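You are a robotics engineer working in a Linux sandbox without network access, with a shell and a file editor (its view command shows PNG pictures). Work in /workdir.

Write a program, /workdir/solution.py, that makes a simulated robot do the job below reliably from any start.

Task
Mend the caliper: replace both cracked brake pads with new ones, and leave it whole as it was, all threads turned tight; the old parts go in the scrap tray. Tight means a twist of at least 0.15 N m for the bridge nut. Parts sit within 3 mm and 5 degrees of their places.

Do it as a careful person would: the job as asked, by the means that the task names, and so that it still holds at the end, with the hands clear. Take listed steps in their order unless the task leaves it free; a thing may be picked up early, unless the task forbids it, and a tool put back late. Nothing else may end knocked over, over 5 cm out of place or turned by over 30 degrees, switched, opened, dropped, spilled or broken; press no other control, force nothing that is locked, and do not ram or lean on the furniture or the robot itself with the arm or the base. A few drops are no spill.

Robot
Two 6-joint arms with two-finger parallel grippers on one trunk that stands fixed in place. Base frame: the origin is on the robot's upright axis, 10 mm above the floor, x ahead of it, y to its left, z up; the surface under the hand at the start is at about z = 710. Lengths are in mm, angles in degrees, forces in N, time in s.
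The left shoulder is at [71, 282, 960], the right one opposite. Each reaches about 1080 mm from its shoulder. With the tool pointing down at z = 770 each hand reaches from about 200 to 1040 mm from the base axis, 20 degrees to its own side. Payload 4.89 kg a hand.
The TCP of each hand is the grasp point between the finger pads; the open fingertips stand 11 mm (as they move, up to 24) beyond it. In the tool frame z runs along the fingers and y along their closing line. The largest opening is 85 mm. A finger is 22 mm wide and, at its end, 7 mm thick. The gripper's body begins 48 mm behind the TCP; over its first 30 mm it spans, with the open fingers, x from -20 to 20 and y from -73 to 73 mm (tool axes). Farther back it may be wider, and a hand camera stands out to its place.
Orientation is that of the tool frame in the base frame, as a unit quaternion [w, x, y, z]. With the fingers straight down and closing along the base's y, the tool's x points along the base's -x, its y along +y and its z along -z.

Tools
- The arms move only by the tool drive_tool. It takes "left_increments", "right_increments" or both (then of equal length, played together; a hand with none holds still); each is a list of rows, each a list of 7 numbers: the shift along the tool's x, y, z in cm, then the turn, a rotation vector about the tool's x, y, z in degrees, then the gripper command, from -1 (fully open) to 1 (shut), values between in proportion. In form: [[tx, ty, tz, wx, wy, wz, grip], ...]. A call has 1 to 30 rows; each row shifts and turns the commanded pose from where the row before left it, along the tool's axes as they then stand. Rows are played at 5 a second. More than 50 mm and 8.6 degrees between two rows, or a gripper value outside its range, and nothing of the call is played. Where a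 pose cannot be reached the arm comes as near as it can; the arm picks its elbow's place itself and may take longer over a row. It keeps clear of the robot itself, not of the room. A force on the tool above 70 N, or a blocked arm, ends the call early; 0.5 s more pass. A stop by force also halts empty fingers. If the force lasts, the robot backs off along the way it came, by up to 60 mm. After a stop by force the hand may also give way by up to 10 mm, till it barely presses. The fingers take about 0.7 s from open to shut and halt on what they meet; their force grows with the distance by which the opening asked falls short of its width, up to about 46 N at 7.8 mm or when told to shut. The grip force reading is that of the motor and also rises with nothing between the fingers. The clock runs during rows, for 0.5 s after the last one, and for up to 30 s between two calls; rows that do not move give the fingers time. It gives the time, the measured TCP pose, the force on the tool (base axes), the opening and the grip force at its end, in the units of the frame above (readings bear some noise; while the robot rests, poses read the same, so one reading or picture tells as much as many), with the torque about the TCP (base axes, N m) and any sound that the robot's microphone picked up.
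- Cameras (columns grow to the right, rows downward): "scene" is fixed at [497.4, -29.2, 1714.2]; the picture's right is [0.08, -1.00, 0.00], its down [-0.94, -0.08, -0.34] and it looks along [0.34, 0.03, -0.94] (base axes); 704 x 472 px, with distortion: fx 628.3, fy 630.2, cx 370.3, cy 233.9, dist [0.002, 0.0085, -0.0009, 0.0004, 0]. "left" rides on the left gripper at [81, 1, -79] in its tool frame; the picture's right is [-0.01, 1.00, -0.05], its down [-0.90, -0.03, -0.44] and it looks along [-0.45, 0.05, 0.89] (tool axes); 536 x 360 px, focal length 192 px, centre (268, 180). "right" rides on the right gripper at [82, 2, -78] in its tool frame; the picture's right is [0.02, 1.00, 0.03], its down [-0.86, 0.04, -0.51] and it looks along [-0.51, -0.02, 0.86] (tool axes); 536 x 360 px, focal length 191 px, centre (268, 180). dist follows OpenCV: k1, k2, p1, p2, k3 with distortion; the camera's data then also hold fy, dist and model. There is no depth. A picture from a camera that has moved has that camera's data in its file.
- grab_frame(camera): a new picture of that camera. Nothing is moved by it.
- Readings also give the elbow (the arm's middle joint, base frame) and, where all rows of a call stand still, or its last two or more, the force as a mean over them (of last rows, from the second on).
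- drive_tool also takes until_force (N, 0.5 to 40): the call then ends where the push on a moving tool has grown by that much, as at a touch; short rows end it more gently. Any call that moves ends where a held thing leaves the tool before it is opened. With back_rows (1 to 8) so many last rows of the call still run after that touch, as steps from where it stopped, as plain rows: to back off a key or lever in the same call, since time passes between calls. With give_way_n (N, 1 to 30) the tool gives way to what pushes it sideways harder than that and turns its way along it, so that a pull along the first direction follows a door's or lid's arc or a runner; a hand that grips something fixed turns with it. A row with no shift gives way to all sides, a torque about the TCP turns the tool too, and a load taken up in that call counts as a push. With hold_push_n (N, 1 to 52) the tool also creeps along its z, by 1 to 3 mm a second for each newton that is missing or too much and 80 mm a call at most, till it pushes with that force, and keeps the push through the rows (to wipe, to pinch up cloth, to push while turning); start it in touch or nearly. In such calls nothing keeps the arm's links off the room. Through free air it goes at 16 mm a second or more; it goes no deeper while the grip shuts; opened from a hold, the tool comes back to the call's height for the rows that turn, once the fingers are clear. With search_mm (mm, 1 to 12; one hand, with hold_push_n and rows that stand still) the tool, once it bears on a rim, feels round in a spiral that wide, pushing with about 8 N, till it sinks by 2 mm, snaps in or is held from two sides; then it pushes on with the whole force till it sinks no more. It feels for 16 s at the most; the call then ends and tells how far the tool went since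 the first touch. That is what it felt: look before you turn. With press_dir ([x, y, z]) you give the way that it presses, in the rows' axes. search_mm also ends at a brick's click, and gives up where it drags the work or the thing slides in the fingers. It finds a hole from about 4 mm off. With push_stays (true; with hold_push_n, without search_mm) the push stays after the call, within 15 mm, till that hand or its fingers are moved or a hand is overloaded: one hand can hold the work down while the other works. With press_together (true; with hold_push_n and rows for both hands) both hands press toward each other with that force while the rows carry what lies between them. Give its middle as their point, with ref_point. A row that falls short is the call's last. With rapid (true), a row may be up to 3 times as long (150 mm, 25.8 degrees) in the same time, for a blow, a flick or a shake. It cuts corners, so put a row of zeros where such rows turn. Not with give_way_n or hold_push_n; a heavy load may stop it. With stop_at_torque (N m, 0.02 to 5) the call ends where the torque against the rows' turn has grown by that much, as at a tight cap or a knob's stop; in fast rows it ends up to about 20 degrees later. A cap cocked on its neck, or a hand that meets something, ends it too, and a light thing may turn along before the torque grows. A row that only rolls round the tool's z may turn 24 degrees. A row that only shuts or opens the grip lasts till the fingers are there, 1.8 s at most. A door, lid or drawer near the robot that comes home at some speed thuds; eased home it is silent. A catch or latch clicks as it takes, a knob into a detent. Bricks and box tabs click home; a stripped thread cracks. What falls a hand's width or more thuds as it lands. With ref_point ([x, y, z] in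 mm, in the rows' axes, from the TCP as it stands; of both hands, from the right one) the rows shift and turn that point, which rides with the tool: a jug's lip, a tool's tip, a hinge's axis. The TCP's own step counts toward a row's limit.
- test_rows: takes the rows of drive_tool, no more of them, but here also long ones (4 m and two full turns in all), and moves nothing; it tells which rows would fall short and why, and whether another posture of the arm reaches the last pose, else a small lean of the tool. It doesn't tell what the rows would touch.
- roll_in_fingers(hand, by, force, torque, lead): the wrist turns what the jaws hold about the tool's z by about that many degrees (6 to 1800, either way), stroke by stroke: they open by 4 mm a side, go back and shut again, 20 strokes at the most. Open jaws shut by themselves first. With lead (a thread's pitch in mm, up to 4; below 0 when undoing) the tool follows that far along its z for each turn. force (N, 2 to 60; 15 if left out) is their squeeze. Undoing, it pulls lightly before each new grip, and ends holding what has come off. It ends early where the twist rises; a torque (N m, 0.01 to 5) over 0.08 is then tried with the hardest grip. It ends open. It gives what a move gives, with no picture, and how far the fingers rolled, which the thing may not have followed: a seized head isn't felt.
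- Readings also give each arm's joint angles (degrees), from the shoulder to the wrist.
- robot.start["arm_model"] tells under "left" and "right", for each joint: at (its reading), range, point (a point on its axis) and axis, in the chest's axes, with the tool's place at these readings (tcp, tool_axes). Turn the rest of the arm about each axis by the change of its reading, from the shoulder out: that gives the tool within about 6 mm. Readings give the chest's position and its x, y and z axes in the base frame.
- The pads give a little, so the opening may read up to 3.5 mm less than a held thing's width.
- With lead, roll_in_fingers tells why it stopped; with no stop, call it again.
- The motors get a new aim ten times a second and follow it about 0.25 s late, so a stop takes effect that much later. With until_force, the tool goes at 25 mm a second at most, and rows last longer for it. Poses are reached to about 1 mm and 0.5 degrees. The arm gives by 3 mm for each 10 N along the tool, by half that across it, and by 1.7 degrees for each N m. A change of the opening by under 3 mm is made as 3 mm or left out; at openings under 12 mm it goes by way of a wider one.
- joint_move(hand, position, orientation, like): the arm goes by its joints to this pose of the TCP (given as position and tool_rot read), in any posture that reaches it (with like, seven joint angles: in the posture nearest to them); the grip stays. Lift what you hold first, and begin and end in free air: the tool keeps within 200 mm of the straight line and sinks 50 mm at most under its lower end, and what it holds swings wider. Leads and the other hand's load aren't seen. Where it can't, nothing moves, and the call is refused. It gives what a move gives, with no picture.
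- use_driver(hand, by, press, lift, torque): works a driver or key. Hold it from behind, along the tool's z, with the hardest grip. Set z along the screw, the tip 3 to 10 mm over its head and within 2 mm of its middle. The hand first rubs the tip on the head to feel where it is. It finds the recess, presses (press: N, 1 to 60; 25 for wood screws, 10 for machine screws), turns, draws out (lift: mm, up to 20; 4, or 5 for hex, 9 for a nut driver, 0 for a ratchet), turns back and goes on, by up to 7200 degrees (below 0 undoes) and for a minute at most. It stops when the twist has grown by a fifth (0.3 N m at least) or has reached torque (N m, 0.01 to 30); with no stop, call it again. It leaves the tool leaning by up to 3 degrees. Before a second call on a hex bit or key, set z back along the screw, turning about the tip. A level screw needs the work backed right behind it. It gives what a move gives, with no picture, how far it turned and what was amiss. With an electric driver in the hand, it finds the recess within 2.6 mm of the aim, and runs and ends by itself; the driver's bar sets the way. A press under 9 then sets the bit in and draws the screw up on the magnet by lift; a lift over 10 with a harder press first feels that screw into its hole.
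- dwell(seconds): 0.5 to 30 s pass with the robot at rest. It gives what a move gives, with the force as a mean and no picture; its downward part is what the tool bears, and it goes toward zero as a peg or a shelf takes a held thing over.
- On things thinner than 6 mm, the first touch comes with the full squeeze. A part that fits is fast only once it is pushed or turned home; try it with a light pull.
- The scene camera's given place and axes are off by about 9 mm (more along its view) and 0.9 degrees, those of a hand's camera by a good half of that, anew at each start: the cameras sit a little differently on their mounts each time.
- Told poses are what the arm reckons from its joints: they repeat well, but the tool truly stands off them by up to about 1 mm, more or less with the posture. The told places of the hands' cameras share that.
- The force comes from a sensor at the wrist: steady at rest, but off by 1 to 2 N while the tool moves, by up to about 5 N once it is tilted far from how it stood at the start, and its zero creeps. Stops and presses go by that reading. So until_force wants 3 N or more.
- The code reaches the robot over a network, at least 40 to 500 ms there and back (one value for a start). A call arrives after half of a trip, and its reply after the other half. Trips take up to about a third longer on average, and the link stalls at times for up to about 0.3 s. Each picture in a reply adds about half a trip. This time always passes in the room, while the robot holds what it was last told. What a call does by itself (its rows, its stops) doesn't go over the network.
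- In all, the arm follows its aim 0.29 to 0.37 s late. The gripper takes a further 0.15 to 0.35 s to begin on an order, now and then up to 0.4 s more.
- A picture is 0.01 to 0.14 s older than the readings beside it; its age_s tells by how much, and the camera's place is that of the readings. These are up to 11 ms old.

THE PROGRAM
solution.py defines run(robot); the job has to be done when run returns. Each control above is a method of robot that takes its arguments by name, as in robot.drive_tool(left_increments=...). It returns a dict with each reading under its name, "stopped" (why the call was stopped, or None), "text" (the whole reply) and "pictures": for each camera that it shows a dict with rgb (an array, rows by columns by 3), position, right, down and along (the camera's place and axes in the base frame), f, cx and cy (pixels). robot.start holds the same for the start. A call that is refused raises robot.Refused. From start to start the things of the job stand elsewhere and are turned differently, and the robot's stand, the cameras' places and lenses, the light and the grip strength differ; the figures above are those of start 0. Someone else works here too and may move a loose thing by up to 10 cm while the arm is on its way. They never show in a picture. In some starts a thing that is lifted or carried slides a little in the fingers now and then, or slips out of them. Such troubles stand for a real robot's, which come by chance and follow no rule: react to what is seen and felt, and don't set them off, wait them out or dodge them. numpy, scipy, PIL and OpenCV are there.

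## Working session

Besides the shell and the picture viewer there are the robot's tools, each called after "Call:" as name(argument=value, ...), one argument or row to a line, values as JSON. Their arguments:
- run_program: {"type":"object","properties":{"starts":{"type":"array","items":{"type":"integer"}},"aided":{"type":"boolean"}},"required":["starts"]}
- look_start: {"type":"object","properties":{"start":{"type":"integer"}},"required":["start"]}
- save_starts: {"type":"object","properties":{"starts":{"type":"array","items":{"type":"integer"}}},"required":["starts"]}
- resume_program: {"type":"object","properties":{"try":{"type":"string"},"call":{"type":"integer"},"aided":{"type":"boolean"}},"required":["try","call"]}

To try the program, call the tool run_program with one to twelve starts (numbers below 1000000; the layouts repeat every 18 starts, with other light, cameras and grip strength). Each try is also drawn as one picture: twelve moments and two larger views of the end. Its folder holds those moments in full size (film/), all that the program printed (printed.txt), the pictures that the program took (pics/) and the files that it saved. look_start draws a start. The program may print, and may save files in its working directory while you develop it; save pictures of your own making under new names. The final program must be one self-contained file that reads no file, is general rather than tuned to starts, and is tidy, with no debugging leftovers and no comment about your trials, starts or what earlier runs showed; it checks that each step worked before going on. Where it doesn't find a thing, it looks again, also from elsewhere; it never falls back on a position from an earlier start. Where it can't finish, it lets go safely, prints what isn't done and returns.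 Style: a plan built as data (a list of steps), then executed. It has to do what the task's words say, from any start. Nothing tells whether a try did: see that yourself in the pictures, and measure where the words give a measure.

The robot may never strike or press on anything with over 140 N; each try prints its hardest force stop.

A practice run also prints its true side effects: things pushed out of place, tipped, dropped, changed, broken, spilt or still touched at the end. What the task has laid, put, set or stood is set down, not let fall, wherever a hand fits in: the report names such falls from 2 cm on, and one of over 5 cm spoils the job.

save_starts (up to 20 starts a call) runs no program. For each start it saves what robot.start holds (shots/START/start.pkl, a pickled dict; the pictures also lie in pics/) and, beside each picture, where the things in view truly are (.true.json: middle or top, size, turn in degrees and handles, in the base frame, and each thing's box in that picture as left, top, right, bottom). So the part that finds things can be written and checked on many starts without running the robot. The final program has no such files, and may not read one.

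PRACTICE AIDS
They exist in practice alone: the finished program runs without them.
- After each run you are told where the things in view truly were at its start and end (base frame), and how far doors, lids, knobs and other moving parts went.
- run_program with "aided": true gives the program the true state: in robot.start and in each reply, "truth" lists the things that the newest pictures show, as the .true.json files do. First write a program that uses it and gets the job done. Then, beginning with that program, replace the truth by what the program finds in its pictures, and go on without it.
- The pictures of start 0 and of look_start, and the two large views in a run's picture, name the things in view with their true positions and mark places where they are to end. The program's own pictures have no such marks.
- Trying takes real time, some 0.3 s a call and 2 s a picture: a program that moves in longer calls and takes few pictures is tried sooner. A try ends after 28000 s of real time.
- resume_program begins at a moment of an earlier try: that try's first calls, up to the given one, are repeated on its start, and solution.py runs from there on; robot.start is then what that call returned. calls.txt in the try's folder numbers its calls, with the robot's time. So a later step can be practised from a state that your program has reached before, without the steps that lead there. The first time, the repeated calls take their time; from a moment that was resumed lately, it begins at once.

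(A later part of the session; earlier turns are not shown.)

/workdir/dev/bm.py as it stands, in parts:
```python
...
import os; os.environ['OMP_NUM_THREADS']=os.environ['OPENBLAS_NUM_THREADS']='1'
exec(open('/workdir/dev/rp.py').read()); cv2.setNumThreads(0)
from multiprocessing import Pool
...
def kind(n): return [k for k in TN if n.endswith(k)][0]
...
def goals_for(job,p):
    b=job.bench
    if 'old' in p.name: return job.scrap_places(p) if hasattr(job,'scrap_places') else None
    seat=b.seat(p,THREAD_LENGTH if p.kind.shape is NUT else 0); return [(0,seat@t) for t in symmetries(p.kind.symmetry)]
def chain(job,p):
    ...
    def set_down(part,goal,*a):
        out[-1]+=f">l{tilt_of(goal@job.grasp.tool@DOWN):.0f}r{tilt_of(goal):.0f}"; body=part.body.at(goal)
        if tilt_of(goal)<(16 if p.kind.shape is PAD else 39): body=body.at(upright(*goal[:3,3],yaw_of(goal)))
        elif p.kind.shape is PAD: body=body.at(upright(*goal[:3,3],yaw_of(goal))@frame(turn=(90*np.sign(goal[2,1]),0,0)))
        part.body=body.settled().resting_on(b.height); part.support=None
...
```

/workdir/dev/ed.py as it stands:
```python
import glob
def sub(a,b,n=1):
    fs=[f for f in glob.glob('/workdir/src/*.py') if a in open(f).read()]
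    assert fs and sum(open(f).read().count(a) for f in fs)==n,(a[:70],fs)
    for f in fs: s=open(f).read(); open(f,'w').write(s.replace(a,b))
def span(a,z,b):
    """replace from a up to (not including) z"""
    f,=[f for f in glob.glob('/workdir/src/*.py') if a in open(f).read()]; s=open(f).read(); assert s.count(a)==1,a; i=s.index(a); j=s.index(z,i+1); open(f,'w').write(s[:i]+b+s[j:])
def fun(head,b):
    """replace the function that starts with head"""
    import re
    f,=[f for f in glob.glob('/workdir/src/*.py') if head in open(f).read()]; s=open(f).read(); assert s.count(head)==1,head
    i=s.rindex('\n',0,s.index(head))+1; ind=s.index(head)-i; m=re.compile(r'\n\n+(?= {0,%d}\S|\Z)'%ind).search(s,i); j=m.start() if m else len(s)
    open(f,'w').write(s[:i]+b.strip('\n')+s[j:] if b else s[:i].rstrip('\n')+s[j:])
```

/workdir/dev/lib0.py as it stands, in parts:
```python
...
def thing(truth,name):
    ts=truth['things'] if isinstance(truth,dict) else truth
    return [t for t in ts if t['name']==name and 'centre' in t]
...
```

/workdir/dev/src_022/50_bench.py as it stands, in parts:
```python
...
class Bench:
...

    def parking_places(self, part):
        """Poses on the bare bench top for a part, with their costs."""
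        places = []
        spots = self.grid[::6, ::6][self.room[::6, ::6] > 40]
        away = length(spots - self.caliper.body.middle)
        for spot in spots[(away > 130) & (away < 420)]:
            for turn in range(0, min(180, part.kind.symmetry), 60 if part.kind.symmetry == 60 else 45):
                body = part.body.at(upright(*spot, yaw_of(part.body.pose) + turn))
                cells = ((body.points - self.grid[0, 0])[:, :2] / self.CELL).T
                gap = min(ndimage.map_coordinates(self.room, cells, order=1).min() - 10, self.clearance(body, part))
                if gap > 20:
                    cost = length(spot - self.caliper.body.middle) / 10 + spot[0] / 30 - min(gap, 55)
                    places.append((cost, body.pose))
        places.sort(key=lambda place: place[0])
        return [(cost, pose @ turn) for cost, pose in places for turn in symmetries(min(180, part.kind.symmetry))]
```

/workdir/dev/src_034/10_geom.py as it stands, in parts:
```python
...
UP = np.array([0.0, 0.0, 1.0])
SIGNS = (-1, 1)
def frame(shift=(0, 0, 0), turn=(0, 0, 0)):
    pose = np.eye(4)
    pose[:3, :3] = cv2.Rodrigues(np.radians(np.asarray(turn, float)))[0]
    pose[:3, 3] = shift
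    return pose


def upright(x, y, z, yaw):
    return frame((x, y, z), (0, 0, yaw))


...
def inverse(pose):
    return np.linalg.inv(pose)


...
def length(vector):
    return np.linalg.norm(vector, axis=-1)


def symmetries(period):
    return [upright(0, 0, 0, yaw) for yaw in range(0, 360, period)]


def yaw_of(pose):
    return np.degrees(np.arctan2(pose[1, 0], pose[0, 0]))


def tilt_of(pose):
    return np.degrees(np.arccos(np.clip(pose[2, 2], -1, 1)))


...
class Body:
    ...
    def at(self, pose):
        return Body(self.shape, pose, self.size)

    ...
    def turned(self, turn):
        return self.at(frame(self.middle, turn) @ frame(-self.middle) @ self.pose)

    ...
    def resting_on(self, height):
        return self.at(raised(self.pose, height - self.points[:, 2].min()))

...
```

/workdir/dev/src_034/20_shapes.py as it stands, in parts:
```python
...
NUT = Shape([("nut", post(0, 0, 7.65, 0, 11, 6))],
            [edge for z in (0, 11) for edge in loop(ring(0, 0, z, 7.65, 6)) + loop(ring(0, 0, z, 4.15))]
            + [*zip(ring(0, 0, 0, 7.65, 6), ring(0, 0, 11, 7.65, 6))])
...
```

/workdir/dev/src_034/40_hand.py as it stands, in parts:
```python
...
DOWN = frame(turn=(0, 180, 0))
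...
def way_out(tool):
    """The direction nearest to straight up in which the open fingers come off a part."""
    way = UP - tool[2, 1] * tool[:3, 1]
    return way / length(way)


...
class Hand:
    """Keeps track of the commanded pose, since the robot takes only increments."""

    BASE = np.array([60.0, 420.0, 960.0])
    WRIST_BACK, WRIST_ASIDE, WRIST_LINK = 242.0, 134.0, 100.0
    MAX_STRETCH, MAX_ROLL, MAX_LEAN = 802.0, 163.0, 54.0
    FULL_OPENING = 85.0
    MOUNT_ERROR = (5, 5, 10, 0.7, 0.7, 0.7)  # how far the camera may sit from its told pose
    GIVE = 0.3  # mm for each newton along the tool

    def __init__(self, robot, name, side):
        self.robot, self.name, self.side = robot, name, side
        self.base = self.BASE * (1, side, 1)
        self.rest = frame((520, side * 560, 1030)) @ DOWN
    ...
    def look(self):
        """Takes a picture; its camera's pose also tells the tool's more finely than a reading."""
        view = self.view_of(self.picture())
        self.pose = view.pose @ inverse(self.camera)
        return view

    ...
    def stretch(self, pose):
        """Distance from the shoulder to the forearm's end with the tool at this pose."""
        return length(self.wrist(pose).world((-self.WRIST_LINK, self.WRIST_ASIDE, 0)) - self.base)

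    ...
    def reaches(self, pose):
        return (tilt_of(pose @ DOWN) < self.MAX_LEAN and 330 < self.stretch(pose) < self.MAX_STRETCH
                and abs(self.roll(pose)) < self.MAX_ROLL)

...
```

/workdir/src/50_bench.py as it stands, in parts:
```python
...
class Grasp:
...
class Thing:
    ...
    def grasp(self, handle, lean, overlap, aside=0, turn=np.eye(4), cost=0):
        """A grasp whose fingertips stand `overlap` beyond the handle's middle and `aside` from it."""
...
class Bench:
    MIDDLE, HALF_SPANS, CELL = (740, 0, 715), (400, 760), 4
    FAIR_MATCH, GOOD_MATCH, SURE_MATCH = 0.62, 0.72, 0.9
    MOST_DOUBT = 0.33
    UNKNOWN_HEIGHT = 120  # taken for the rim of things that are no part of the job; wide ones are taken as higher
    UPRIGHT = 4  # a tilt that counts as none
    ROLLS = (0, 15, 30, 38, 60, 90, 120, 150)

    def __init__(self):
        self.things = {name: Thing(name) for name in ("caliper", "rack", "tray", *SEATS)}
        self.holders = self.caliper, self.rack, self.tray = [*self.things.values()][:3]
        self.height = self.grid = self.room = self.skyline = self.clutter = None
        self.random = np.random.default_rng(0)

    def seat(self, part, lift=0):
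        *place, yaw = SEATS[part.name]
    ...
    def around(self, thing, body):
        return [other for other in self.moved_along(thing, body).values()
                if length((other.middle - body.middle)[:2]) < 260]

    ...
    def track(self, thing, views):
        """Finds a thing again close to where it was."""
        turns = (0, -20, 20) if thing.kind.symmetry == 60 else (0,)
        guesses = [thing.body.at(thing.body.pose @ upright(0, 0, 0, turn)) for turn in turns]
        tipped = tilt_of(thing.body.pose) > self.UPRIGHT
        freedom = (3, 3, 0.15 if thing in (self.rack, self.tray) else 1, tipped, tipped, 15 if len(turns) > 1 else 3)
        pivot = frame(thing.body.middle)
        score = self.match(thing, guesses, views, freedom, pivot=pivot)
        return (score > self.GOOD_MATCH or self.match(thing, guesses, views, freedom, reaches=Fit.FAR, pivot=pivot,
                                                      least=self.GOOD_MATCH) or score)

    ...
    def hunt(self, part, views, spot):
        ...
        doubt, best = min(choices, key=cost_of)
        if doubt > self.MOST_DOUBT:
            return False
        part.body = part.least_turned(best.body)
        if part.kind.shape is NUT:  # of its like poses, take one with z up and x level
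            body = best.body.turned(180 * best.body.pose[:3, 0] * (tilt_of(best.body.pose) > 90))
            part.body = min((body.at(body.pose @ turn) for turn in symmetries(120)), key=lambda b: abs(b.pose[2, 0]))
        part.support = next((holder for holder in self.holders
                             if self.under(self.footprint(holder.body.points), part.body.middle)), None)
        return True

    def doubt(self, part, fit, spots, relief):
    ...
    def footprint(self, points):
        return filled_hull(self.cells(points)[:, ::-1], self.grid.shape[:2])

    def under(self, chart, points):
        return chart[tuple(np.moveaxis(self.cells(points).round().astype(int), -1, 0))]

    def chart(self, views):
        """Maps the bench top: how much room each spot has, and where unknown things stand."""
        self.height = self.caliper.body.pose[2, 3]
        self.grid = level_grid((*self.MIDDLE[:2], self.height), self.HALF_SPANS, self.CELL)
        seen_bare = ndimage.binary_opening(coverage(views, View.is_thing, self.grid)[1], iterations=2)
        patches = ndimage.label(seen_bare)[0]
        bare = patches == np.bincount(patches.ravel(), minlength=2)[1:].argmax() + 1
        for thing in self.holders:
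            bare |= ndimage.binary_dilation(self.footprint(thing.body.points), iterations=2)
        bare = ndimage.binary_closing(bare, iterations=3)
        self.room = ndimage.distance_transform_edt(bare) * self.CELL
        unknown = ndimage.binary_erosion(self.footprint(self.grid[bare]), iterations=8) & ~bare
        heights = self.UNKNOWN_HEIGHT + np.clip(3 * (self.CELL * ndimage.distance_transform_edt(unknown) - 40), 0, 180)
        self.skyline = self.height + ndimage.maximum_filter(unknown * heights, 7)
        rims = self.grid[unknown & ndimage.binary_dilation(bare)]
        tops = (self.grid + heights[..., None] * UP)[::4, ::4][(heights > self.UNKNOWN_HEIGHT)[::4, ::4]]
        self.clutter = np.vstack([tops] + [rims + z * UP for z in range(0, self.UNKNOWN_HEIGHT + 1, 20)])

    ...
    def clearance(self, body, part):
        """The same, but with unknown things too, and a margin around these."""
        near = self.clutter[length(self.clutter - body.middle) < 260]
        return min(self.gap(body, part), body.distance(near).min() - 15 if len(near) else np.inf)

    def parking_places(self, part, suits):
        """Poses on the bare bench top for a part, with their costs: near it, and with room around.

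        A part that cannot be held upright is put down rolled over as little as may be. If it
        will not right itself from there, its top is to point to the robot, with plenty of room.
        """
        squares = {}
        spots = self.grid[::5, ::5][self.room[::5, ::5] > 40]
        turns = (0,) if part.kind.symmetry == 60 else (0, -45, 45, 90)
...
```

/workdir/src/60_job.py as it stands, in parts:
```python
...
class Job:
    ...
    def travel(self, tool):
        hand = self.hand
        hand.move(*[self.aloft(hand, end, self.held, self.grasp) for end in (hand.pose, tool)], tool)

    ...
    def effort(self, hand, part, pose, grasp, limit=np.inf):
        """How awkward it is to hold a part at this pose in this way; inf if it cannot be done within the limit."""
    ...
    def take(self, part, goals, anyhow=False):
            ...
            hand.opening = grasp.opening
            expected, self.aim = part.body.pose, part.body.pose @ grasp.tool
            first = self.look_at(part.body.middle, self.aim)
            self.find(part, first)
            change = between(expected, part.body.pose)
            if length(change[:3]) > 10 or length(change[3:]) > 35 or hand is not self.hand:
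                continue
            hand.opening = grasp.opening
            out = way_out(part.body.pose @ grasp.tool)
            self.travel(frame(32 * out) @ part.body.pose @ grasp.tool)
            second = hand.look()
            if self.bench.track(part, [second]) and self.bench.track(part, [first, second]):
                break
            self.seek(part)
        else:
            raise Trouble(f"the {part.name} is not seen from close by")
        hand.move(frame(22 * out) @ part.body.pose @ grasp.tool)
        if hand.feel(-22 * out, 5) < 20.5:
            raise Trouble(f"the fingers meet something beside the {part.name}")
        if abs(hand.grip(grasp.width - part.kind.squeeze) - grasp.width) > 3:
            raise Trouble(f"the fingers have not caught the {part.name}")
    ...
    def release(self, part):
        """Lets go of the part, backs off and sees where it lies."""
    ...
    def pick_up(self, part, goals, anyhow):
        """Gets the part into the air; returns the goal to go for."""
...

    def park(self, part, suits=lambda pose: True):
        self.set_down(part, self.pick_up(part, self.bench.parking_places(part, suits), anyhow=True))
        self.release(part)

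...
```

```bash
cd /workdir && cat > dev/t3.py <<'E'
import sys; sys.path.insert(0,'/workdir/dev')
from ed import *
sub('MAX_STRETCH, MAX_ROLL, MAX_LEAN = 802.0, 163.0, 54.0','MIN_STRETCH, MAX_STRETCH, MAX_ROLL, MAX_LEAN = 230.0, 802.0, 163.0, 54.0')
sub('''        return (tilt_of(pose @ DOWN) < self.MAX_LEAN and 330 < self.stretch(pose) < self.MAX_STRETCH
''','''        return (tilt_of(pose @ DOWN) < self.MAX_LEAN and self.MIN_STRETCH < self.stretch(pose) < self.MAX_STRETCH
''')
sub('''        guesses = [thing.body.at(thing.body.pose @ upright(0, 0, 0, turn)) for turn in turns]
''','''        guesses = [thing.body.turned(turn * UP) for turn in turns]
''')
sub('''            out = way_out(part.body.pose @ grasp.tool)
            self.travel(frame(32 * out) @ part.body.pose @ grasp.tool)
            second = hand.look()
            if self.bench.track(part, [second]) and self.bench.track(part, [first, second]):
''','''            out = way_out(part.body.pose @ grasp.tool)
            self.travel(frame(32 * out) @ part.body.pose @ grasp.tool)
            if self.bench.track(part, [first, hand.look()]):
''')
sub('''    ROLLS = (0, 15, 30, 38, 60, 90, 120, 150)
''','')
sub('''    TUG = 3''','''    ROLLS = (0, 15, 30, 38, 60, 90, 120, 150)  # how far a fallen part may be rolled over as it is put down
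    TUG = 3''')
sub('''        self.height = self.grid = self.room = self.skyline = self.clutter = None
''','''        self.height = self.grid = self.skyline = self.clutter = None
        self.room = 0
''')
sub('''        """Maps the bench top: how much room each spot has, and where unknown things stand."""
        self.height = self.caliper.body.pose[2, 3]
''','''        """Adds to the map of the bench top: how much room each spot has, and where unknown things stand."""
''')
sub('''        patches = ndimage.label(seen_bare)[0]
''','''        patches = ndimage.label(seen_bare | (self.room > 0))[0]
''')
sub('''        for thing in self.holders:
            bare |=''','''        for thing in self.things.values():
            bare |=''')
sub('''                             if self.under(self.footprint(holder.body.points), part.body.middle)), None)
''','''                             if self.under(self.footprint(holder.body.points), part.body.middle)), None)
        self.chart(views)
''')
fun('def parking_places','''
    def parking_places(self, part):
        """Upright poses on the bare bench top for a part, with their costs: near it, and with room around."""
        squares = {}
        spots = self.grid[::5, ::5][self.room[::5, ::5] > 40]
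        turns = (0,) if part.kind.symmetry == 60 else (0, -45, 45, 90)
        for spot, turn in itertools.product(spots[length(spots - self.caliper.body.middle) < 420], turns):
            body = part.body.at(upright(*spot, yaw_of(part.body.pose) + turn))
            room = self.under(self.room, body.wire).min()
            gap = min(room - 10, self.clearance(body, part)) if room > 30 else 0
            if gap > 20:
                way = length((spot - part.body.middle)[:2]) + abs(turn) / 3
                cost = way / 5 + spot[0] / 30 + max(0, 50 - gap) + max(0, 90 - room) / 4
                squares.setdefault((*spot // 60, turn), []).append((cost, body.pose))
        return sorted((min(square, key=cost_of) for square in squares.values()), key=cost_of)
''')
fun('def park(self','''
    def access(self, part, pose):
        """How awkward it is to come aslant from the top of a part that lies on its side at this pose."""
        slant = frame(part.body.at(pose).middle + 25 * (UP + pose[:3, 2]), 45 * np.cross(UP, pose[:3, 2]))
        tools = [slant @ upright(0, 0, 0, yaw_of(pose) + 90 * s) @ DOWN for s in SIGNS]
        grasps = [Grasp(inverse(pose) @ tool, Hand.FULL_OPENING, Hand.FULL_OPENING) for tool in tools]
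        return min(self.effort(hand, part, pose, grasp) for hand in self.hands for grasp in grasps)

    def parking_goals(self, part, suits):
        """Poses, with their costs, in which to put a part down at a place that suits it.

        A part that cannot be held upright is rolled over as little as may be. If it will not
        right itself from there, it is to lie so that the next grip can stand it up.
        """
        bench, goals = self.bench, []
        places = itertools.islice((place for place in bench.parking_places(part) if suits(place[1])),
                                  15 if part.kind.shape is NUT else 60)
        rolls = self.ROLLS if tilt_of(part.body.pose) > Bench.UPRIGHT else (0,)
        for (cost, place), turn, sign in itertools.product(places, symmetries(min(180, part.kind.symmetry)), SIGNS):
            poses = {roll: part.body.at(place @ turn @ frame(turn=(sign * roll, 0, 0))).resting_on(bench.height).pose
                     for roll in rolls if roll or sign > 0}
            lying = 300 + 2 * min(self.access(part, poses[90]), 200) if 90 in poses else 0
            goals += [(cost + (1.7 * roll if roll <= part.kind.rights_from else lying + 2 * abs(roll - 90)), pose)
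                      for roll, pose in poses.items()]
        return sorted(goals, key=cost_of)

    def park(self, part, suits=lambda pose: True):
        self.set_down(part, self.pick_up(part, self.parking_goals(part, suits), anyhow=True))
        self.release(part)
''')
E
python dev/t3.py; tail -c 300 src/50_bench.py | cat -A | tail -4; sed -i 's/return \[(0,seat@t) for t in symmetries(p.kind.symmetry)\]/return [(0,seat@t) for t in symmetries(60 if p.kind.shape is NUT else 360)]/' dev/bm.py; time python dev/bm.py synth "7:far new pad:-90,8:near new pad:90" | cut -c1-400
```

```text
                squares.setdefault((*spot // 60, turn), []).append((cost, body.pose))$
        return sorted((min(square, key=cost_of) for square in squares.values()), key=cost_of)$
$
$
7:far new pad:-90 21 of 22 [ 0 13  8] ['lw75l0>l0r90 lw75l38>l53r0 lw5l0 14s', 'rw24l8>l8r90 rw77l52>l38r0 rw5l10 13s', 'rw77l38>l53r0 rw5l20 7s']
    ['38  r-90 s12 gap-14 reach 7s']
8:near new pad:90 20 of 22 [ 0 17  3] ['lw23l45>l45r0 lw5l0 7s', 'lw24l38>l52r0 lw5l0 7s', 'lw24l45>l45r0 rw5l20 7s']
    ['45  r90 s4 gap-0 reach 6s', '49  r90 s8 gap3 reach 8s']
real	3m6.609s
user	5m52.448s
sys	0m6.720s
```

```bash
cd /workdir && ls && ls dev src && wc -l src/*.py && cat dev/build.py && cat dev/drop.py
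```

```text
dev
pics
runs
shots
solution.py
src
start0
dev:
a.png
b.png
base.py
bm.py
build.py
cal.pkl
cal.py
cal1.py
cal2.pkl
cal2.py
cal3.py
debug.py
drop.py
ed.py
errs.py
ev.sh
final_034.py
fing.py
held.py
hunts.txt
hv.py
lg.sh
lib0.py
m.py
m0.png
m1.png
m2.png
map.py
mont.py
o.py
parts.py
reach.py
rp.py
s0.pkl
s0.py
sc.py
src_022
src_030
src_034
st.py
t.py
t2.py
t3.py
tr.py

src:
10_geom.py
20_shapes.py
30_vision.py
40_hand.py
50_bench.py
60_job.py
70_plan.py
  187 src/10_geom.py
   87 src/20_shapes.py
  340 src/30_vision.py
  156 src/40_hand.py
  343 src/50_bench.py
  612 src/60_job.py
   54 src/70_plan.py
 1779 total
import sys,glob,pickle,zlib,base64
# build.py final | dbg [stop=N] [resume=runs/xxx:step]
s=''.join(open(f).read() for f in sorted(glob.glob('/workdir/src/*.py')))
if sys.argv[1]!='final':
    o=dict(a.split('=') for a in sys.argv[2:]); R=None; n0=0
    if 'resume' in o:
        d,i=o['resume'].split(':'); raw=open(f'/workdir/runs/{d}/state{i}.pkl','rb').read(); n0=pickle.loads(raw)['call']; print('resume',d,'call',n0); R=(base64.b64encode(zlib.compress(raw)).decode(),pickle.loads(raw)['step'] if i[0]=='R' else int(i))
    s+=f"\n_STOP={o.get('stop',99)}\n_N0={n0}\n_RESUME={R!r}\n"+open('/workdir/dev/debug.py').read()
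    s+=f"\n_OPT={o!r}\n"
    if 'extra' in o: s+=open(o['extra']).read()
open('/workdir/solution.py','w').write(s); compile(s,'s','exec')
# development only: drops parts in mid-carry to exercise the recovery
_carry=Job.carry; _dropped=set(); _rng=[]
def _dcarry(job,tool):
    hand,part=job.hand,job.held
    if not _rng: _rng.append(np.random.default_rng(int(abs(job.bench.caliper.body.pose[0,3])*1000)))
    rng=_rng[0]; first=_cur[0] not in _dropped; _dropped.add(_cur[0])
    if not first or rng.random()>float(_OPT.get('p',.4)) or _cur[0]<int(_OPT.get('from',0)): return _carry(job,tool)
    def follow(poses):
        del hand.follow
        k=int(rng.integers(0,max(1,len(poses)-2))); steps=[*map(between,[hand.pose,*poses],poses)]; shut=hand.opening
        if k>25: hand.drive(steps[:k-10]); steps=steps[k-10:]; k=10
        steps=steps[:k+3]; g=lambda o:1-2*min(o/85,1)
        hand.reply=_r.drive_tool(**{hand.name+'_increments':[[*map(float,s[:3]/10),*map(float,s[3:]),float(g(shut if i<k else job.grasp.width+8))] for i,s in enumerate(steps)]})
        hand.pose=functools.reduce(nudged,steps,hand.pose) if not hand.reply['stopped'] else hand.measured_pose(); hand.opening=job.grasp.width+8
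        job.holding(); job.held=None; raise Trouble(f'DROP {part.name} {k}/{len(poses)}')
    hand.follow=follow
    return _carry(job,tool)
Job.carry=_dcarry
```

```bash
cd /workdir && cat src/10_geom.py src/20_shapes.py src/30_vision.py
```

```text
import copy
import functools
import itertools
from dataclasses import dataclass, replace

import cv2
import numpy as np
from scipy import ndimage
from scipy.spatial import ConvexHull
from scipy.spatial.transform import Rotation

# --------------------------------------------------------------------------------------
# Geometry. Poses are 4x4 matrices, lengths are in mm and angles in degrees.
# --------------------------------------------------------------------------------------

UP = np.array([0.0, 0.0, 1.0])
SIGNS = (-1, 1)


def frame(shift=(0, 0, 0), turn=(0, 0, 0)):
    pose = np.eye(4)
    pose[:3, :3] = cv2.Rodrigues(np.radians(np.asarray(turn, float)))[0]
    pose[:3, 3] = shift
    return pose


def upright(x, y, z, yaw):
    return frame((x, y, z), (0, 0, yaw))


def raised(pose, height):
    return frame(height * UP) @ pose


def inverse(pose):
    return np.linalg.inv(pose)


def apply(pose, points):
    return np.asarray(points, float) @ pose[:3, :3].T + pose[:3, 3]


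def twist(pose):
    """Shift and rotation vector of a pose: the reverse of frame()."""
    return np.r_[pose[:3, 3], Rotation.from_matrix(pose[:3, :3]).as_rotvec(degrees=True)]


def between(a, b):
    """Twist that leads from pose a to pose b, in the axes of a."""
    return twist(inverse(a) @ b)


def nudged(pose, step):
    return pose @ frame(step[:3], step[3:6])


def length(vector):
    return np.linalg.norm(vector, axis=-1)


def symmetries(period):
    return [upright(0, 0, 0, yaw) for yaw in range(0, 360, period)]


def yaw_of(pose):
    return np.degrees(np.arctan2(pose[1, 0], pose[0, 0]))


def tilt_of(pose):
    return np.degrees(np.arccos(np.clip(pose[2, 2], -1, 1)))


def wrapped(angle, period=360):
    return (angle + period / 2) % period - period / 2


def box(xs, ys, zs):
    return list(itertools.product(xs, ys, zs))


def slab(half_profile, *ys):
    """Corners of an x-z profile, mirrored in x, at each of the given y."""
    return [(s * x, y, z) for x, z in half_profile for s in SIGNS for y in ys]


def ring(x, y, z, radius, sides=12):
    angles = np.arange(sides) * 2 * np.pi / sides
    return [(x + radius * np.cos(a), y + radius * np.sin(a), z) for a in angles]


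def post(x, y, radius, low, high, sides=12):
    return ring(x, y, low, radius, sides) + ring(x, y, high, radius, sides)


def loop(corners):
    return list(zip(corners, corners[1:] + corners[:1]))


def rectangle(x, y, z):
    return [(x, y, z), (-x, y, z), (-x, -y, z), (x, -y, z)]


class Shape:
    """A union of convex solids, each given as (material, corners).

    Pictures are matched against the outline of the `solids`, where two materials meet, and
    against the `lines`. The `screens` only hide what lies behind them.
    """

    def __init__(self, solids=(), lines=(), screens=()):
        self.materials, self.corners, planes, edges = [], [], [], list(lines)
        for number, (material, corners) in enumerate([*solids, *screens]):
            hull = ConvexHull(corners)
            self.materials.append(material)
            self.corners.append(hull.points[hull.vertices])
            planes.append(np.unique(hull.equations.round(6), axis=0))
            if number < len(solids):
                for face, side in np.ndindex(hull.neighbors.shape):
                    other = hull.neighbors[face, side]
                    if face < other and hull.equations[face, :3] @ hull.equations[other, :3] < 0.9999:
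                        edges.append(hull.points[np.delete(hull.simplices[face], side)])
        self.planes = np.vstack(planes)
        self.first_plane = np.cumsum([0] + [len(p) for p in planes[:-1]])
        self.edges = np.array(edges, float).reshape(-1, 2, 3)
        self.line_count = len(lines)
        self.points = np.vstack(self.corners)
        self.middle = (self.points.min(0) + self.points.max(0)) / 2
        self.wire = np.vstack([self.points] + [np.linspace(a, b, int(length(b - a) / 5))
                                               for a, b in self.edges])

    def cast(self, origin, rays):
        """Where each ray enters each solid, in ray lengths; inf where it misses."""
        slope = rays @ self.planes[:, :3].T + 1e-12
        cross = -(self.planes[:, :3] @ origin + self.planes[:, 3]) / slope
        enter = np.maximum.reduceat(np.where(slope < 0, cross, 0), self.first_plane, axis=1)
        leave = np.minimum.reduceat(np.where(slope > 0, cross, np.inf), self.first_plane, axis=1)
        return np.where(enter < leave, enter, np.inf)

    def distance(self, points):
        """A lower bound of each point's distance from the shape; negative inside."""
        heights = points @ self.planes[:, :3].T + self.planes[:, 3]
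        return np.maximum.reduceat(heights, self.first_plane, axis=1).min(1)


class Body:
    """A shape at a pose, scaled by `size` (one factor, or one for each axis)."""

    def __init__(self, shape, pose, size=1.0):
        self.shape, self.pose, self.size = shape, pose, np.ones(3) * size

    def at(self, pose):
        return Body(self.shape, pose, self.size)

    def world(self, points):
        return apply(self.pose, np.asarray(points, float) * self.size)

    def local(self, points):
        return apply(inverse(self.pose), points) / self.size

    def turned(self, turn):
        return self.at(frame(self.middle, turn) @ frame(-self.middle) @ self.pose)

    def settled(self):
        """This body turned onto the face of its hull that is nearest to level."""
        normals = ConvexHull(self.points).equations[:, :3]
        axis = np.cross(normals[normals[:, 2].argmin()], -UP)
        return self.turned(axis / (length(axis) + 1e-12) * np.degrees(np.arcsin(length(axis))))

    def distance(self, points):
        return self.shape.distance(self.local(points)) * self.size[0]

    def resting_on(self, height):
        return self.at(raised(self.pose, height - self.points[:, 2].min()))

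    @property
    def points(self):
        return self.world(self.shape.points)

    @property
    def wire(self):
        return self.world(self.shape.wire)

    @property
    def middle(self):
        return self.world(self.shape.middle)


# --------------------------------------------------------------------------------------
# Shapes at their nominal size: x runs along a thing and z up from its foot.
# --------------------------------------------------------------------------------------

STUD_X, STUD_TOP = 68.0, 98.0
PITCH, THREAD_LENGTH = 1.25, 6.6
TRAY_FLOOR, RACK_FLOOR = 4.0, 6.5


def caliper_shape(housing_only=False):
    solids = []
    screens = [("plate", box((-115, 115), (-84.7, 84.7), (0, 6.8))),
               ("housing", box((-48, 48), (-30, 30), (7, 17.8))), ("disc", box((-48, 48), (-10.5, 10.5), (7, 66)))]
    for s in SIGNS:
        solids.append(("housing", slab([(88.3, 72.3), (96.3, 37), (88, 7)], s * 30)
                       + slab([(58, 63.8), (71.3, 45.5), (58, 20)], s * 57.9)))
        end = [(48, 69.5), (88.3, 69.5), (96.3, 37), (88, 7), (48, 7)]
        solids.append(("housing", [(s * x, y, z) for x, z in end for y in (-30.1, 30.1)]))
        piston = post(s * 24.1, 42.3, 19.5, 50, 69.7, 20)
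        solids += [("housing", [(x, side * y, z) for x, z, y in piston]) for side in SIGNS]
        screens += [("stud", post(s * STUD_X, 0, 3.9, 69, STUD_TOP, 8)),
                    ("fitting", post(62, s * 46, 7, 66, 86, 6)),
                    ("fitting", post(s * 78, -45, 16, 0, 30, 6))]
    lines = loop(rectangle(115, 84.7, 6.8)) + [box([s * 48], (-27, 27), [69.5]) for s in SIGNS]
    return Shape(solids, [] if housing_only else lines, screens)


def stud_holes(z, radius):
    return [edge for s in SIGNS for edge in loop(ring(s * STUD_X, 0, z, radius))]


def open_box(material, x, y, height, floor, inner_y, ribs):
    walls = [box((-x, x), (s * inner_y, s * y), (0, height)) for s in SIGNS]
    walls += [box(span, (-y, y), (0, height)) for span in ribs]
    return [(material, corners) for corners in walls + [box((-x, x), (-y, y), (0, floor))]]


CALIPER = caliper_shape()
HOUSING = caliper_shape(housing_only=True)
NUT = Shape([("nut", post(0, 0, 7.65, 0, 11, 6))],
            [edge for z in (0, 11) for edge in loop(ring(0, 0, z, 7.65, 6)) + loop(ring(0, 0, z, 4.15))]
            + [*zip(ring(0, 0, 0, 7.65, 6), ring(0, 0, 11, 7.65, 6))])
BRIDGE = Shape([("bridge", box((-81.9, 81.9), (-10.8, 10.8), (0, 12))),
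                ("bridge", slab([(50, 12), (34, 28)], -7.15, 7.15))],
               stud_holes(0, 4.85) + stud_holes(12, 4.85) + [box((-34, 34), [s * 7.15], [28]) for s in SIGNS])
SPRING = Shape([("spring", box((-80, 80), (-10.8, 10.8), (0.3, 1.3))),
                ("spring", box((-42, 42), (-21, 21), (0, 1)))]
               + [("spring", box((-42, 42), (s * 20, s * 21), (0, 12))) for s in SIGNS],
               stud_holes(0.3, 5.05) + stud_holes(1.3, 5.05))
PAD = Shape([("backplate", slab([(42.5, 0), (45, 3.1), (45, 47.1), (42.5, 50.2)], -2.5, 2.5)),
             ("backplate", slab([(13.8, 50.2), (11.8, 70.5), (7.8, 74.3)], -2.5, 2.5)),
             ("lining", box((-40.2, 40.2), (-12.4, -2.5), (0, 49.6)) + box((-36.8, 36.8), [-14.6], (3.6, 45.7)))],
            [box([s * x], ys, [z]) for s in SIGNS
             for x, ys, z in ((45, (-2.5, 2.5), 47.1), (13.8, (-2.5, 2.5), 50.2), (40.2, (-12.4, -2.5), 49.6))])
RACK = Shape(open_box("wood", 115, 22, 24.3, RACK_FLOOR, 10, [(-115, -103), (-9, 9), (103, 115)]))
TRAY = Shape(open_box("tray", 97, 74, 35, TRAY_FLOOR, 71.5, [(-97, -94.5), (94.5, 97)]),
             loop(rectangle(97, 74, 35)))
OPEN_FINGERS = Shape([("gripper", box((-9.1, 9.1), (s * 42.1, s * 50.1), [9.9])
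                       + box((-14, 14), (s * 43.2, s * 47.4), [-26])) for s in SIGNS], (),
                     [("gripper", box((-9, 9), (s * 45, s * 60), (-40, -6))) for s in SIGNS]
                     + [("gripper", box((-20, 20), (-70, 70), (-40, -24)))])

WRIST = Shape([("arm", [(x, y, z) for x, z, y in post(0, 0, 55, -55, 55) + post(-100, 0, 55, -55, 55)]),
               ("arm", [(x, y, z) for x, z, y in post(-100, 0, 55, 55, 190)])])


def tip_reach(opening):
    """How far the fingertips stand beyond the TCP; they swing on a parallel linkage."""
    return np.sqrt(57 ** 2 - (opening / 2 - 6) ** 2) - 32.8


@functools.lru_cache(maxsize=None)
def gripper_shape(opening, with_camera=False):
    """The gripper in tool axes."""
    gap, tip = opening / 2, tip_reach(opening)
    pieces = [box((-38, 38), (-40, 40), (-90, -62)) + box((-22, 22), (-30, 30), [-47])]
    for s in SIGNS:
        pieces.append(box((-11.5, 11.5), (s * (gap - 0.3), s * (gap + 8)), [tip])
                      + box((-12, 12), (s * (gap - 0.3), s * (gap + 15)), [tip - 40]))
        pieces.append(box((-15, 15), (s * gap, s * (gap + 27)), [tip - 36])
                      + box((-21, 21), (s * 5, s * (48 + opening / 3)), [-75]))
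    if with_camera:
        pieces += [box((30, 110), (-24, 24), (-120, -62)), box((-20, 20), (-68, 68), (-90, -52)),
                   post(0, 0, 60, -290, -140)]
    return Shape([("gripper", corners) for corners in pieces])


# --------------------------------------------------------------------------------------
# Matching shapes against pictures
# --------------------------------------------------------------------------------------


def camera_pose(picture):
    pose = frame(picture["position"])
    axes = np.column_stack([picture["right"], picture["down"], picture["along"]])
    pose[:3, :3] = Rotation.from_matrix(axes).as_matrix()
    return pose


def chroma(rgb):
    logs = np.log(np.maximum(rgb, 0) + 8)
    return logs - logs.mean(-1, keepdims=True)


def filled_hull(pixels, shape):
    mask = np.zeros(shape, np.uint8)
    cv2.fillConvexPoly(mask, cv2.convexHull(np.clip(pixels, -1e4, 1e4).round().astype(np.int32)), 1)
    return mask > 0


def level_grid(centre, half_spans, cell):
    """Points of a level grid around `centre`; the first index runs along x."""
    axes = [np.arange(-half, half + 1, cell) for half in half_spans]
    x, y = np.meshgrid(*axes, indexing="ij")
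    return np.dstack([x, y, 0 * x]) + np.asarray(centre, float)


class View:
    """A hand camera's picture with its pose and the gripper that stands in its way."""

    def __init__(self, picture, pose, screens, palette):
        self.focal = picture["f"]
        self.centre = np.array([picture["cx"], picture["cy"]], float) - 0.5
        self.rgb = cv2.GaussianBlur(np.asarray(picture["rgb"], np.float32), (0, 0), 0.6)
        self.drawing = self.rgb  # the image in which edges are sought
        self.outer_edges_only = False
        self.pose, self.screens, self.palette = pose, screens, palette

    def is_red(self, rgb):
        return rgb[..., 0] > np.maximum(1.7 * rgb[..., 1], 1.5 * rgb[..., 2]) + 6

    def is_blue(self, rgb):
        tint = chroma(rgb) - self.palette[0]
        return (tint[..., 2] > np.maximum(tint[..., 0] + 0.25, tint[..., 1] + 0.15)) & self.is_thing(rgb)

    def is_tan(self, rgb):
        return ((chroma(rgb) - self.palette[0]) @ (1, 0, -1) > 0.1) & ~self.is_red(rgb)

    def is_thing(self, rgb):
        """Whether a colour differs from that of the bench top."""
        grey, top = self.palette
        return length(chroma(rgb) - top - 0.15 * (top - grey)) > 0.55 * length(top - grey)

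    def is_dull(self, rgb):
        return self.is_thing(rgb) & ~self.is_red(rgb)

    def is_plain(self, rgb):
        return self.is_thing(rgb) & ~self.is_blue(rgb)

    def project(self, points, pose=None):
        seen = apply(inverse(self.pose if pose is None else pose), points)
        return seen[..., :2] / np.maximum(seen[..., 2:], 1e-3) * self.focal + self.centre

    def rays(self, pixels):
        flat = (pixels - self.centre) / self.focal
        return np.concatenate([flat, np.ones_like(flat[..., :1])], -1) @ self.pose[:3, :3].T

    def contains(self, pixels, margin=3):
        return ((pixels > margin) & (pixels < np.array(self.rgb.shape[1::-1]) - 1 - margin)).all(-1)

    def colours(self, pixels, image=None):
        """Colours at a two-dimensional array of pixel positions."""
        return cv2.remap(self.rgb if image is None else image, np.clip(pixels, -1e4, 1e4).astype(np.float32),
                         None, cv2.INTER_CUBIC, borderMode=cv2.BORDER_REPLICATE)

    def hits(self, pixels, bodies):
        """Depth and material of what the model shows at each pixel."""
        eye, rays = self.pose[:3, 3], self.rays(pixels)
        depths, names = [np.full((len(pixels), 1), 1e6)], ["background"]
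        for body in [*bodies, *self.screens]:
            depths.append(body.shape.cast(body.local(eye), rays @ body.pose[:3, :3] / body.size))
            names += body.shape.materials
        depths = np.hstack(depths)
        return depths.min(1), np.array(names)[depths.argmin(1)]

    def colours_of(self, material, body, others=()):
        """Colours in the body's part of the picture where the model shows that material."""
        corners = np.clip(self.project(body.points), 0, self.rgb.shape[1::-1])
        pixels = np.array(list(itertools.product(*np.linspace(corners.min(0), corners.max(0), 24).T)))
        shown = self.contains(pixels) & (self.hits(pixels, [body, *others])[1] == material)
        return self.colours(pixels[None])[0][shown]

    def silhouette(self, mask):
        """This view with no edges but those of the mask."""
        view = copy.copy(self)
        view.drawing = cv2.GaussianBlur(np.dstack([mask * np.float32(60)] * 3), (0, 0), 0.8)
        return view

    def against_bench(self):
        """This view with no edges but those between things and the bench top."""
        view = self.silhouette(self.is_thing(self.rgb))
        view.outer_edges_only = True
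        return view

    def red_patch(self, body):
        """This view with nothing in it but the red patch at the body's place."""
        red = ndimage.binary_fill_holes(ndimage.binary_closing(self.is_red(self.rgb), iterations=2))
        patches = ndimage.label(red)[0]
        covered = patches[filled_hull(self.project(body.points), red.shape)]
        return self.silhouette(patches == np.bincount(covered, minlength=2)[1:].argmax() + 1)

    def outline(self, body, others=(), spacing=2.0):
        """Points on the body's visible edges (in its own axes), their normals in the picture, and their edges."""
        edges = body.shape.edges
        ends = self.project(body.world(edges))
        along = ends[:, 1] - ends[:, 0]
        counts = np.clip(np.round(length(along) / spacing + 0.2), 0, 60).astype(int)
        edge = np.repeat(np.arange(len(edges)), counts)
        share = (np.arange(len(edge)) - (np.cumsum(counts) - counts)[edge] + 0.5) / counts[edge]
        points = edges[edge, 0] + share[:, None] * (edges[edge, 1] - edges[edge, 0])
        normals = along[edge, ::-1] * (1, -1) / length(along[edge])[:, None]
        pixels = self.project(body.world(points))
        depth = apply(inverse(self.pose), body.world(points))[:, 2]
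        (near, first), (far, second) = [self.hits(pixels + s * 0.03 * normals, [body, *others])
                                        for s in SIGNS]
        keep = self.contains(pixels) & (np.maximum(near, far) > depth - 0.4)
        keep &= (first != second) | (edge < body.shape.line_count)
        if self.outer_edges_only:
            keep &= (first == "background") | (second == "background")
        return points[keep], normals[keep], edges[edge[keep]]

    def contrast(self, pixels, normals, reach):
        """Colour change across each edge point, at half-pixel offsets along its normal."""
        offsets = np.arange(-np.ceil(2 * reach) - 2, np.ceil(2 * reach) + 3) / 2
        across = pixels[:, None] + offsets[:, None] * normals[:, None]
        along = (normals[:, ::-1] * (-1, 1))[:, None]
        profile = np.mean([self.colours(across + k * along, self.drawing) for k in (-1, 0, 1)], 0)
        return offsets[1:-1], length(profile[:, 2:] - profile[:, :-2])

    def edges_near(self, pixels, normals, reach):
        """Offset and strength of the picture's edge next to each point."""
        offsets, change = self.contrast(pixels, normals, reach)
        before, at, after = change[:, :-2], change[:, 1:-1], change[:, 2:]
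        peaks = np.where((at >= before) & (at > after), at, 0)
        best = np.arange(len(at)), (peaks * np.exp(-(offsets[1:-1] / reach) ** 2)).argmax(1)
        bend = np.maximum(2 * at[best] - before[best] - after[best], 1e-6)
        fraction = np.clip((after[best] - before[best]) / bend / 4, -0.25, 0.25)
        return offsets[1:-1][best[1]] + fraction, peaks[best]


class Fit:
    """Moves a body until its edges lie on those of the views.

    `freedom` gives the expected error of the body's shift and turn (in its own axes, or those
    of `pivot`) and of its size (as a whole, then along x and y). With `mount`, the views' common
    camera error is found too. `score` is the share of the outline that the pictures bear out.
    """

    READING_NOISE = (0.15,) * 3 + (0.03,) * 3
    EDGE_NOISE, SHAPE_ERROR = 1.0, 0.7
    FAINT_EDGE = 7.0
    NEAR = (4, 3, 2, 1.5, 1.5)
    ROUGH = (12, 9, 7, 5, 4)
    FAR = ROUGH + NEAR[1:]

    def __init__(self, body, views, freedom, others=(), reaches=NEAR, mount=(0,) * 6, pivot=None):
        self.start, self.views = body, views
        self.pivot = body.pose if pivot is None else pivot
        self.arm = inverse(self.pivot) @ body.pose
        noise = self.READING_NOISE if len(views) > 1 else (0,) * 6
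        self.spread = np.r_[freedom, np.zeros(9 - len(freedom)), mount, np.tile(noise, len(views))]
        self.state = np.zeros(len(self.spread))
        for reach in reaches:
            self.step(others, reach)
        self.body = self.body_at(self.state)
        self.mount = frame(self.state[9:12], self.state[12:15])

    def body_at(self, state):
        size = self.start.size * (1 + state[6] + np.r_[state[7:9], 0])
        return Body(self.start.shape, nudged(self.pivot, state) @ self.arm, size)

    def pixels(self, state, number, points):
        view = self.views[number]
        eye = nudged(view.pose, state[9:15] + state[15 + 6 * number:21 + 6 * number])
        return view.project(self.body_at(state).world(points), eye)

    def step(self, others, reach):
        free = np.flatnonzero(self.spread)
        system = np.diag(1 / np.maximum(self.spread, 1e-9) ** 2)
        pull = -system @ self.state
        matched = total = 0
        for number, view in enumerate(self.views):
            points, normals, _ = view.outline(self.body_at(self.state), others)
            if not len(points):
                continue
            pixels = self.pixels(self.state, number, points)
            offset, strength = view.edges_near(pixels, normals, reach)
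            weight = np.clip(strength / self.FAINT_EDGE - 0.5, 0, 2) / 2
            weight /= (1 + (offset / (0.5 * reach)) ** 2) ** 2 * self.EDGE_NOISE ** 2
            used = [k for k in free if k < 15 or (k - 15) // 6 == number]
            moves = [self.pixels(self.state + 1e-4 * np.eye(len(pull))[k], number, points) for k in used]
            slopes = ((np.array(moves) - pixels) * normals).sum(-1) / 1e-4
            system[np.ix_(used, used)] += slopes * weight @ slopes.T
            pull[used] += slopes * weight @ offset
            leeway = max(0.6 * reach, self.SHAPE_ERROR * view.focal / length(self.start.middle - view.pose[:3, 3]))
            # Short crosswise edges tell as much as long ones.
            rarity = 1 / (((normals @ normals.T) ** 2).mean(1) + 0.15)
            matched += rarity[(abs(offset) < leeway) & (strength > self.FAINT_EDGE)].sum() / rarity.mean()
            total += len(points)
        self.state[free] += np.linalg.solve(system[np.ix_(free, free)], pull[free])
        self.score = matched / max(total, 25)


class Swarm:
    """Finds a body that may lie any way up: many poses climb toward edges that no known thing explains."""

    DIRECTIONS, POINTS = 12, 48
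    UNSEEN = 0.3  # what a hidden point counts for, where one on an edge counts 1

    def __init__(self, body, views, known, colour, random):
        self.views, self.random = views, random
        self.centred = body.at(frame(-body.shape.middle * body.size))
        self.distances = [self.edge_distances(view, known, colour) for view in views]
        self.depths = [self.depth_map(view, known) for view in views]
        self.sides, self.points, self.tangents = map(np.array, zip(*self.aspects()))

    def aspects(self):
        """The body's outline as seen from all sides."""
        view = copy.copy(self.views[0])
        view.screens = []
        for turn in Rotation.random(300, random_state=0).as_rotvec(degrees=True):
            view.pose = frame(turn=turn) @ frame(-200 * UP)
            points, _, edges = view.outline(self.centred, spacing=1)
            chosen = np.linspace(0, len(points) - 1, self.POINTS).astype(int)
            along = edges[chosen, 1] - edges[chosen, 0]
            yield -view.pose[:3, 2], self.centred.world(points[chosen]), along / length(along)[:, None]

    def direction(self, x, y):
        return np.round(np.arctan2(y, x) / np.pi * self.DIRECTIONS).astype(int) % self.DIRECTIONS

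    def edge_distances(self, view, known, colour):
        """For each direction, how far each pixel is from an unexplained edge that runs that way."""
        slopes = np.array([cv2.Sobel(view.rgb, -1, *order) for order in ((1, 0), (0, 1))])
        x, y = np.take_along_axis(slopes, np.hypot(*slopes).argmax(-1)[None, ..., None], -1)[..., 0]
        edges = cv2.Canny(x.astype(np.int16), y.astype(np.int16), 24, 48, L2gradient=True)
        edges[~ndimage.binary_dilation(colour(view, view.rgb), iterations=2)] = 0
        layers = [edges * (abs(wrapped(self.direction(-y, x) - k, self.DIRECTIONS)) <= 1)
                  for k in range(self.DIRECTIONS)]
        for body in known:
            points, normals, _ = view.outline(body, [other for other in known if other is not body])
            for pixel, k in zip(view.project(body.world(points)), self.direction(-normals[:, 1], normals[:, 0])):
                for near in (k - 1, k, k + 1):
                    cv2.circle(layers[near % self.DIRECTIONS], pixel.round().astype(int), 2, 0, -1)
        return np.array([cv2.distanceTransform(255 - layer, cv2.DIST_L2, 3) for layer in layers])

    def depth_map(self, view, known):
        """How far the known things are, at every fourth pixel."""
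        rows, columns = np.mgrid[2:view.rgb.shape[0] + 2:4, 2:view.rgb.shape[1] + 2:4]
        return view.hits(np.column_stack([columns.ravel(), rows.ravel()]), known)[0].reshape(rows.shape)

    def likeness(self, places, turns, blur):
        """How well the pictures bear out each pose, give or take `blur` pixels."""
        total = 0
        for view, distances, depths in zip(self.views, self.distances, self.depths):
            eye, axes = view.pose[:3, 3], view.pose[:3, :3]
            side = (np.einsum("ni,nij->nj", eye - places, turns) @ self.sides.T).argmax(1)
            to_camera = turns.transpose(0, 2, 1) @ axes
            points = self.points[side] @ to_camera + ((places - eye) @ axes)[:, None]
            tangents = self.tangents[side] @ to_camera
            flat = points[..., :2] / np.maximum(points[..., 2:], 1)
            direction = self.direction(*np.moveaxis(tangents[..., :2] - flat * tangents[..., 2:], -1, 0))
            pixels = flat * view.focal + view.centre
            seen = view.contains(pixels)
            column, row = np.moveaxis((pixels + 0.5).astype(int), -1, 0) * seen
            seen &= points[..., 2] < depths[row // 4, column // 4] + 8
            total += np.where(seen, np.exp(-distances[direction, row, column] / blur), self.UNSEEN).mean(1)
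        return total

    def best(self, places, turns, count=12):
        """Lets the poses (places of the middle, rotation matrices) climb; returns the best distinct bodies."""
        agility = 3 / length(np.ptp(self.centred.points, axis=0) * (1 - np.eye(3)))
        scores = np.concatenate([self.likeness(places[k:k + 3000], turns[k:k + 3000], 5)
                                 for k in range(0, len(places), 3000)])
        for keep, blur in ((3000, 5), (1000, 3.5), (300, 2.5), (100, 1.5), (count, 1)):
            order = np.argsort(-scores)
            niches = np.column_stack([places / 10, turns[:, 2] * 2]).round()[order]
            kept = order[np.sort(np.unique(niches, axis=0, return_index=True)[1])[:keep]]
            places, turns = places[kept], turns[kept]
            scores = self.likeness(places, turns, blur)
            for _ in range(int(100 / blur)):
                shift, turn = self.random.normal(0, 0.7 * blur, (2, *places.shape)) * self.random.integers(
                    0, 2, (2, *places.shape))
                trial = places + shift, turns @ Rotation.from_rotvec(agility * turn).as_matrix()
                new = self.likeness(*trial, blur)
                better = new > scores
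                places[better], turns[better], scores[better] = trial[0][better], trial[1][better], new[better]
        turns = Rotation.from_matrix(turns).as_rotvec(degrees=True)
        return [self.centred.at(frame(places[k], turns[k]) @ self.centred.pose) for k in np.argsort(-scores)]


def coverage(views, colour, points):
    """For each point, how many of the views that see it show that colour there, and how many don't."""
    yes, no = np.zeros((2, *points.shape[:2]))
    for view in views:
        pixels = view.project(points)
        hidden = np.zeros(view.rgb.shape[:2], bool)
        for screen in view.screens:
            for corners in screen.shape.corners:
                hidden |= filled_hull(view.project(screen.world(corners)), hidden.shape)
        seen = view.contains(pixels)
        seen[seen] = ~hidden[tuple(pixels[seen].round().astype(int).T[::-1])]
        shown = colour(view, view.colours(pixels))
        yes, no = yes + (seen & shown), no + (seen & ~shown)
    return yes, no


def footprint_matches(body, grid, filled, bare, count):
    """The body, shifted and turned to where its footprint is filled and its surroundings are bare."""
    cell = grid[1, 0, 0] - grid[0, 0, 0]
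    outline = body.world(body.shape.edges.reshape(-1, 3)) - body.middle
    rim = int(4 + length(outline).max() / 8 / cell)
    half = int(length(outline).max() / cell) + rim + 1
    yaws, responses = range(0, 180, 6), []
    for yaw in yaws:
        inside = filled_hull(apply(upright(0, 0, 0, yaw), outline)[:, 1::-1] / cell + half, (2 * half + 1,) * 2)
        around = ndimage.binary_dilation(inside, iterations=rim) & ~inside
        responses.append(cv2.filter2D(np.float32(filled), -1, inside / inside.sum())
                         - 1.5 * cv2.filter2D(1 - np.float32(bare), -1, around / around.sum()))
    best, matches = np.max(responses, 0), []
    while len(matches) < count and best.max() > 0.25:
        peak = np.unravel_index(best.argmax(), best.shape)
        yaw = yaws[np.argmax([response[peak] for response in responses])]
        matches.append(body.at(upright(*grid[peak][:2], 0, yaw) @ frame(-body.middle * (1, 1, 0)) @ body.pose))
        best[length(grid - grid[peak]) < 0.6 * half * cell] = 0
    return matches
```

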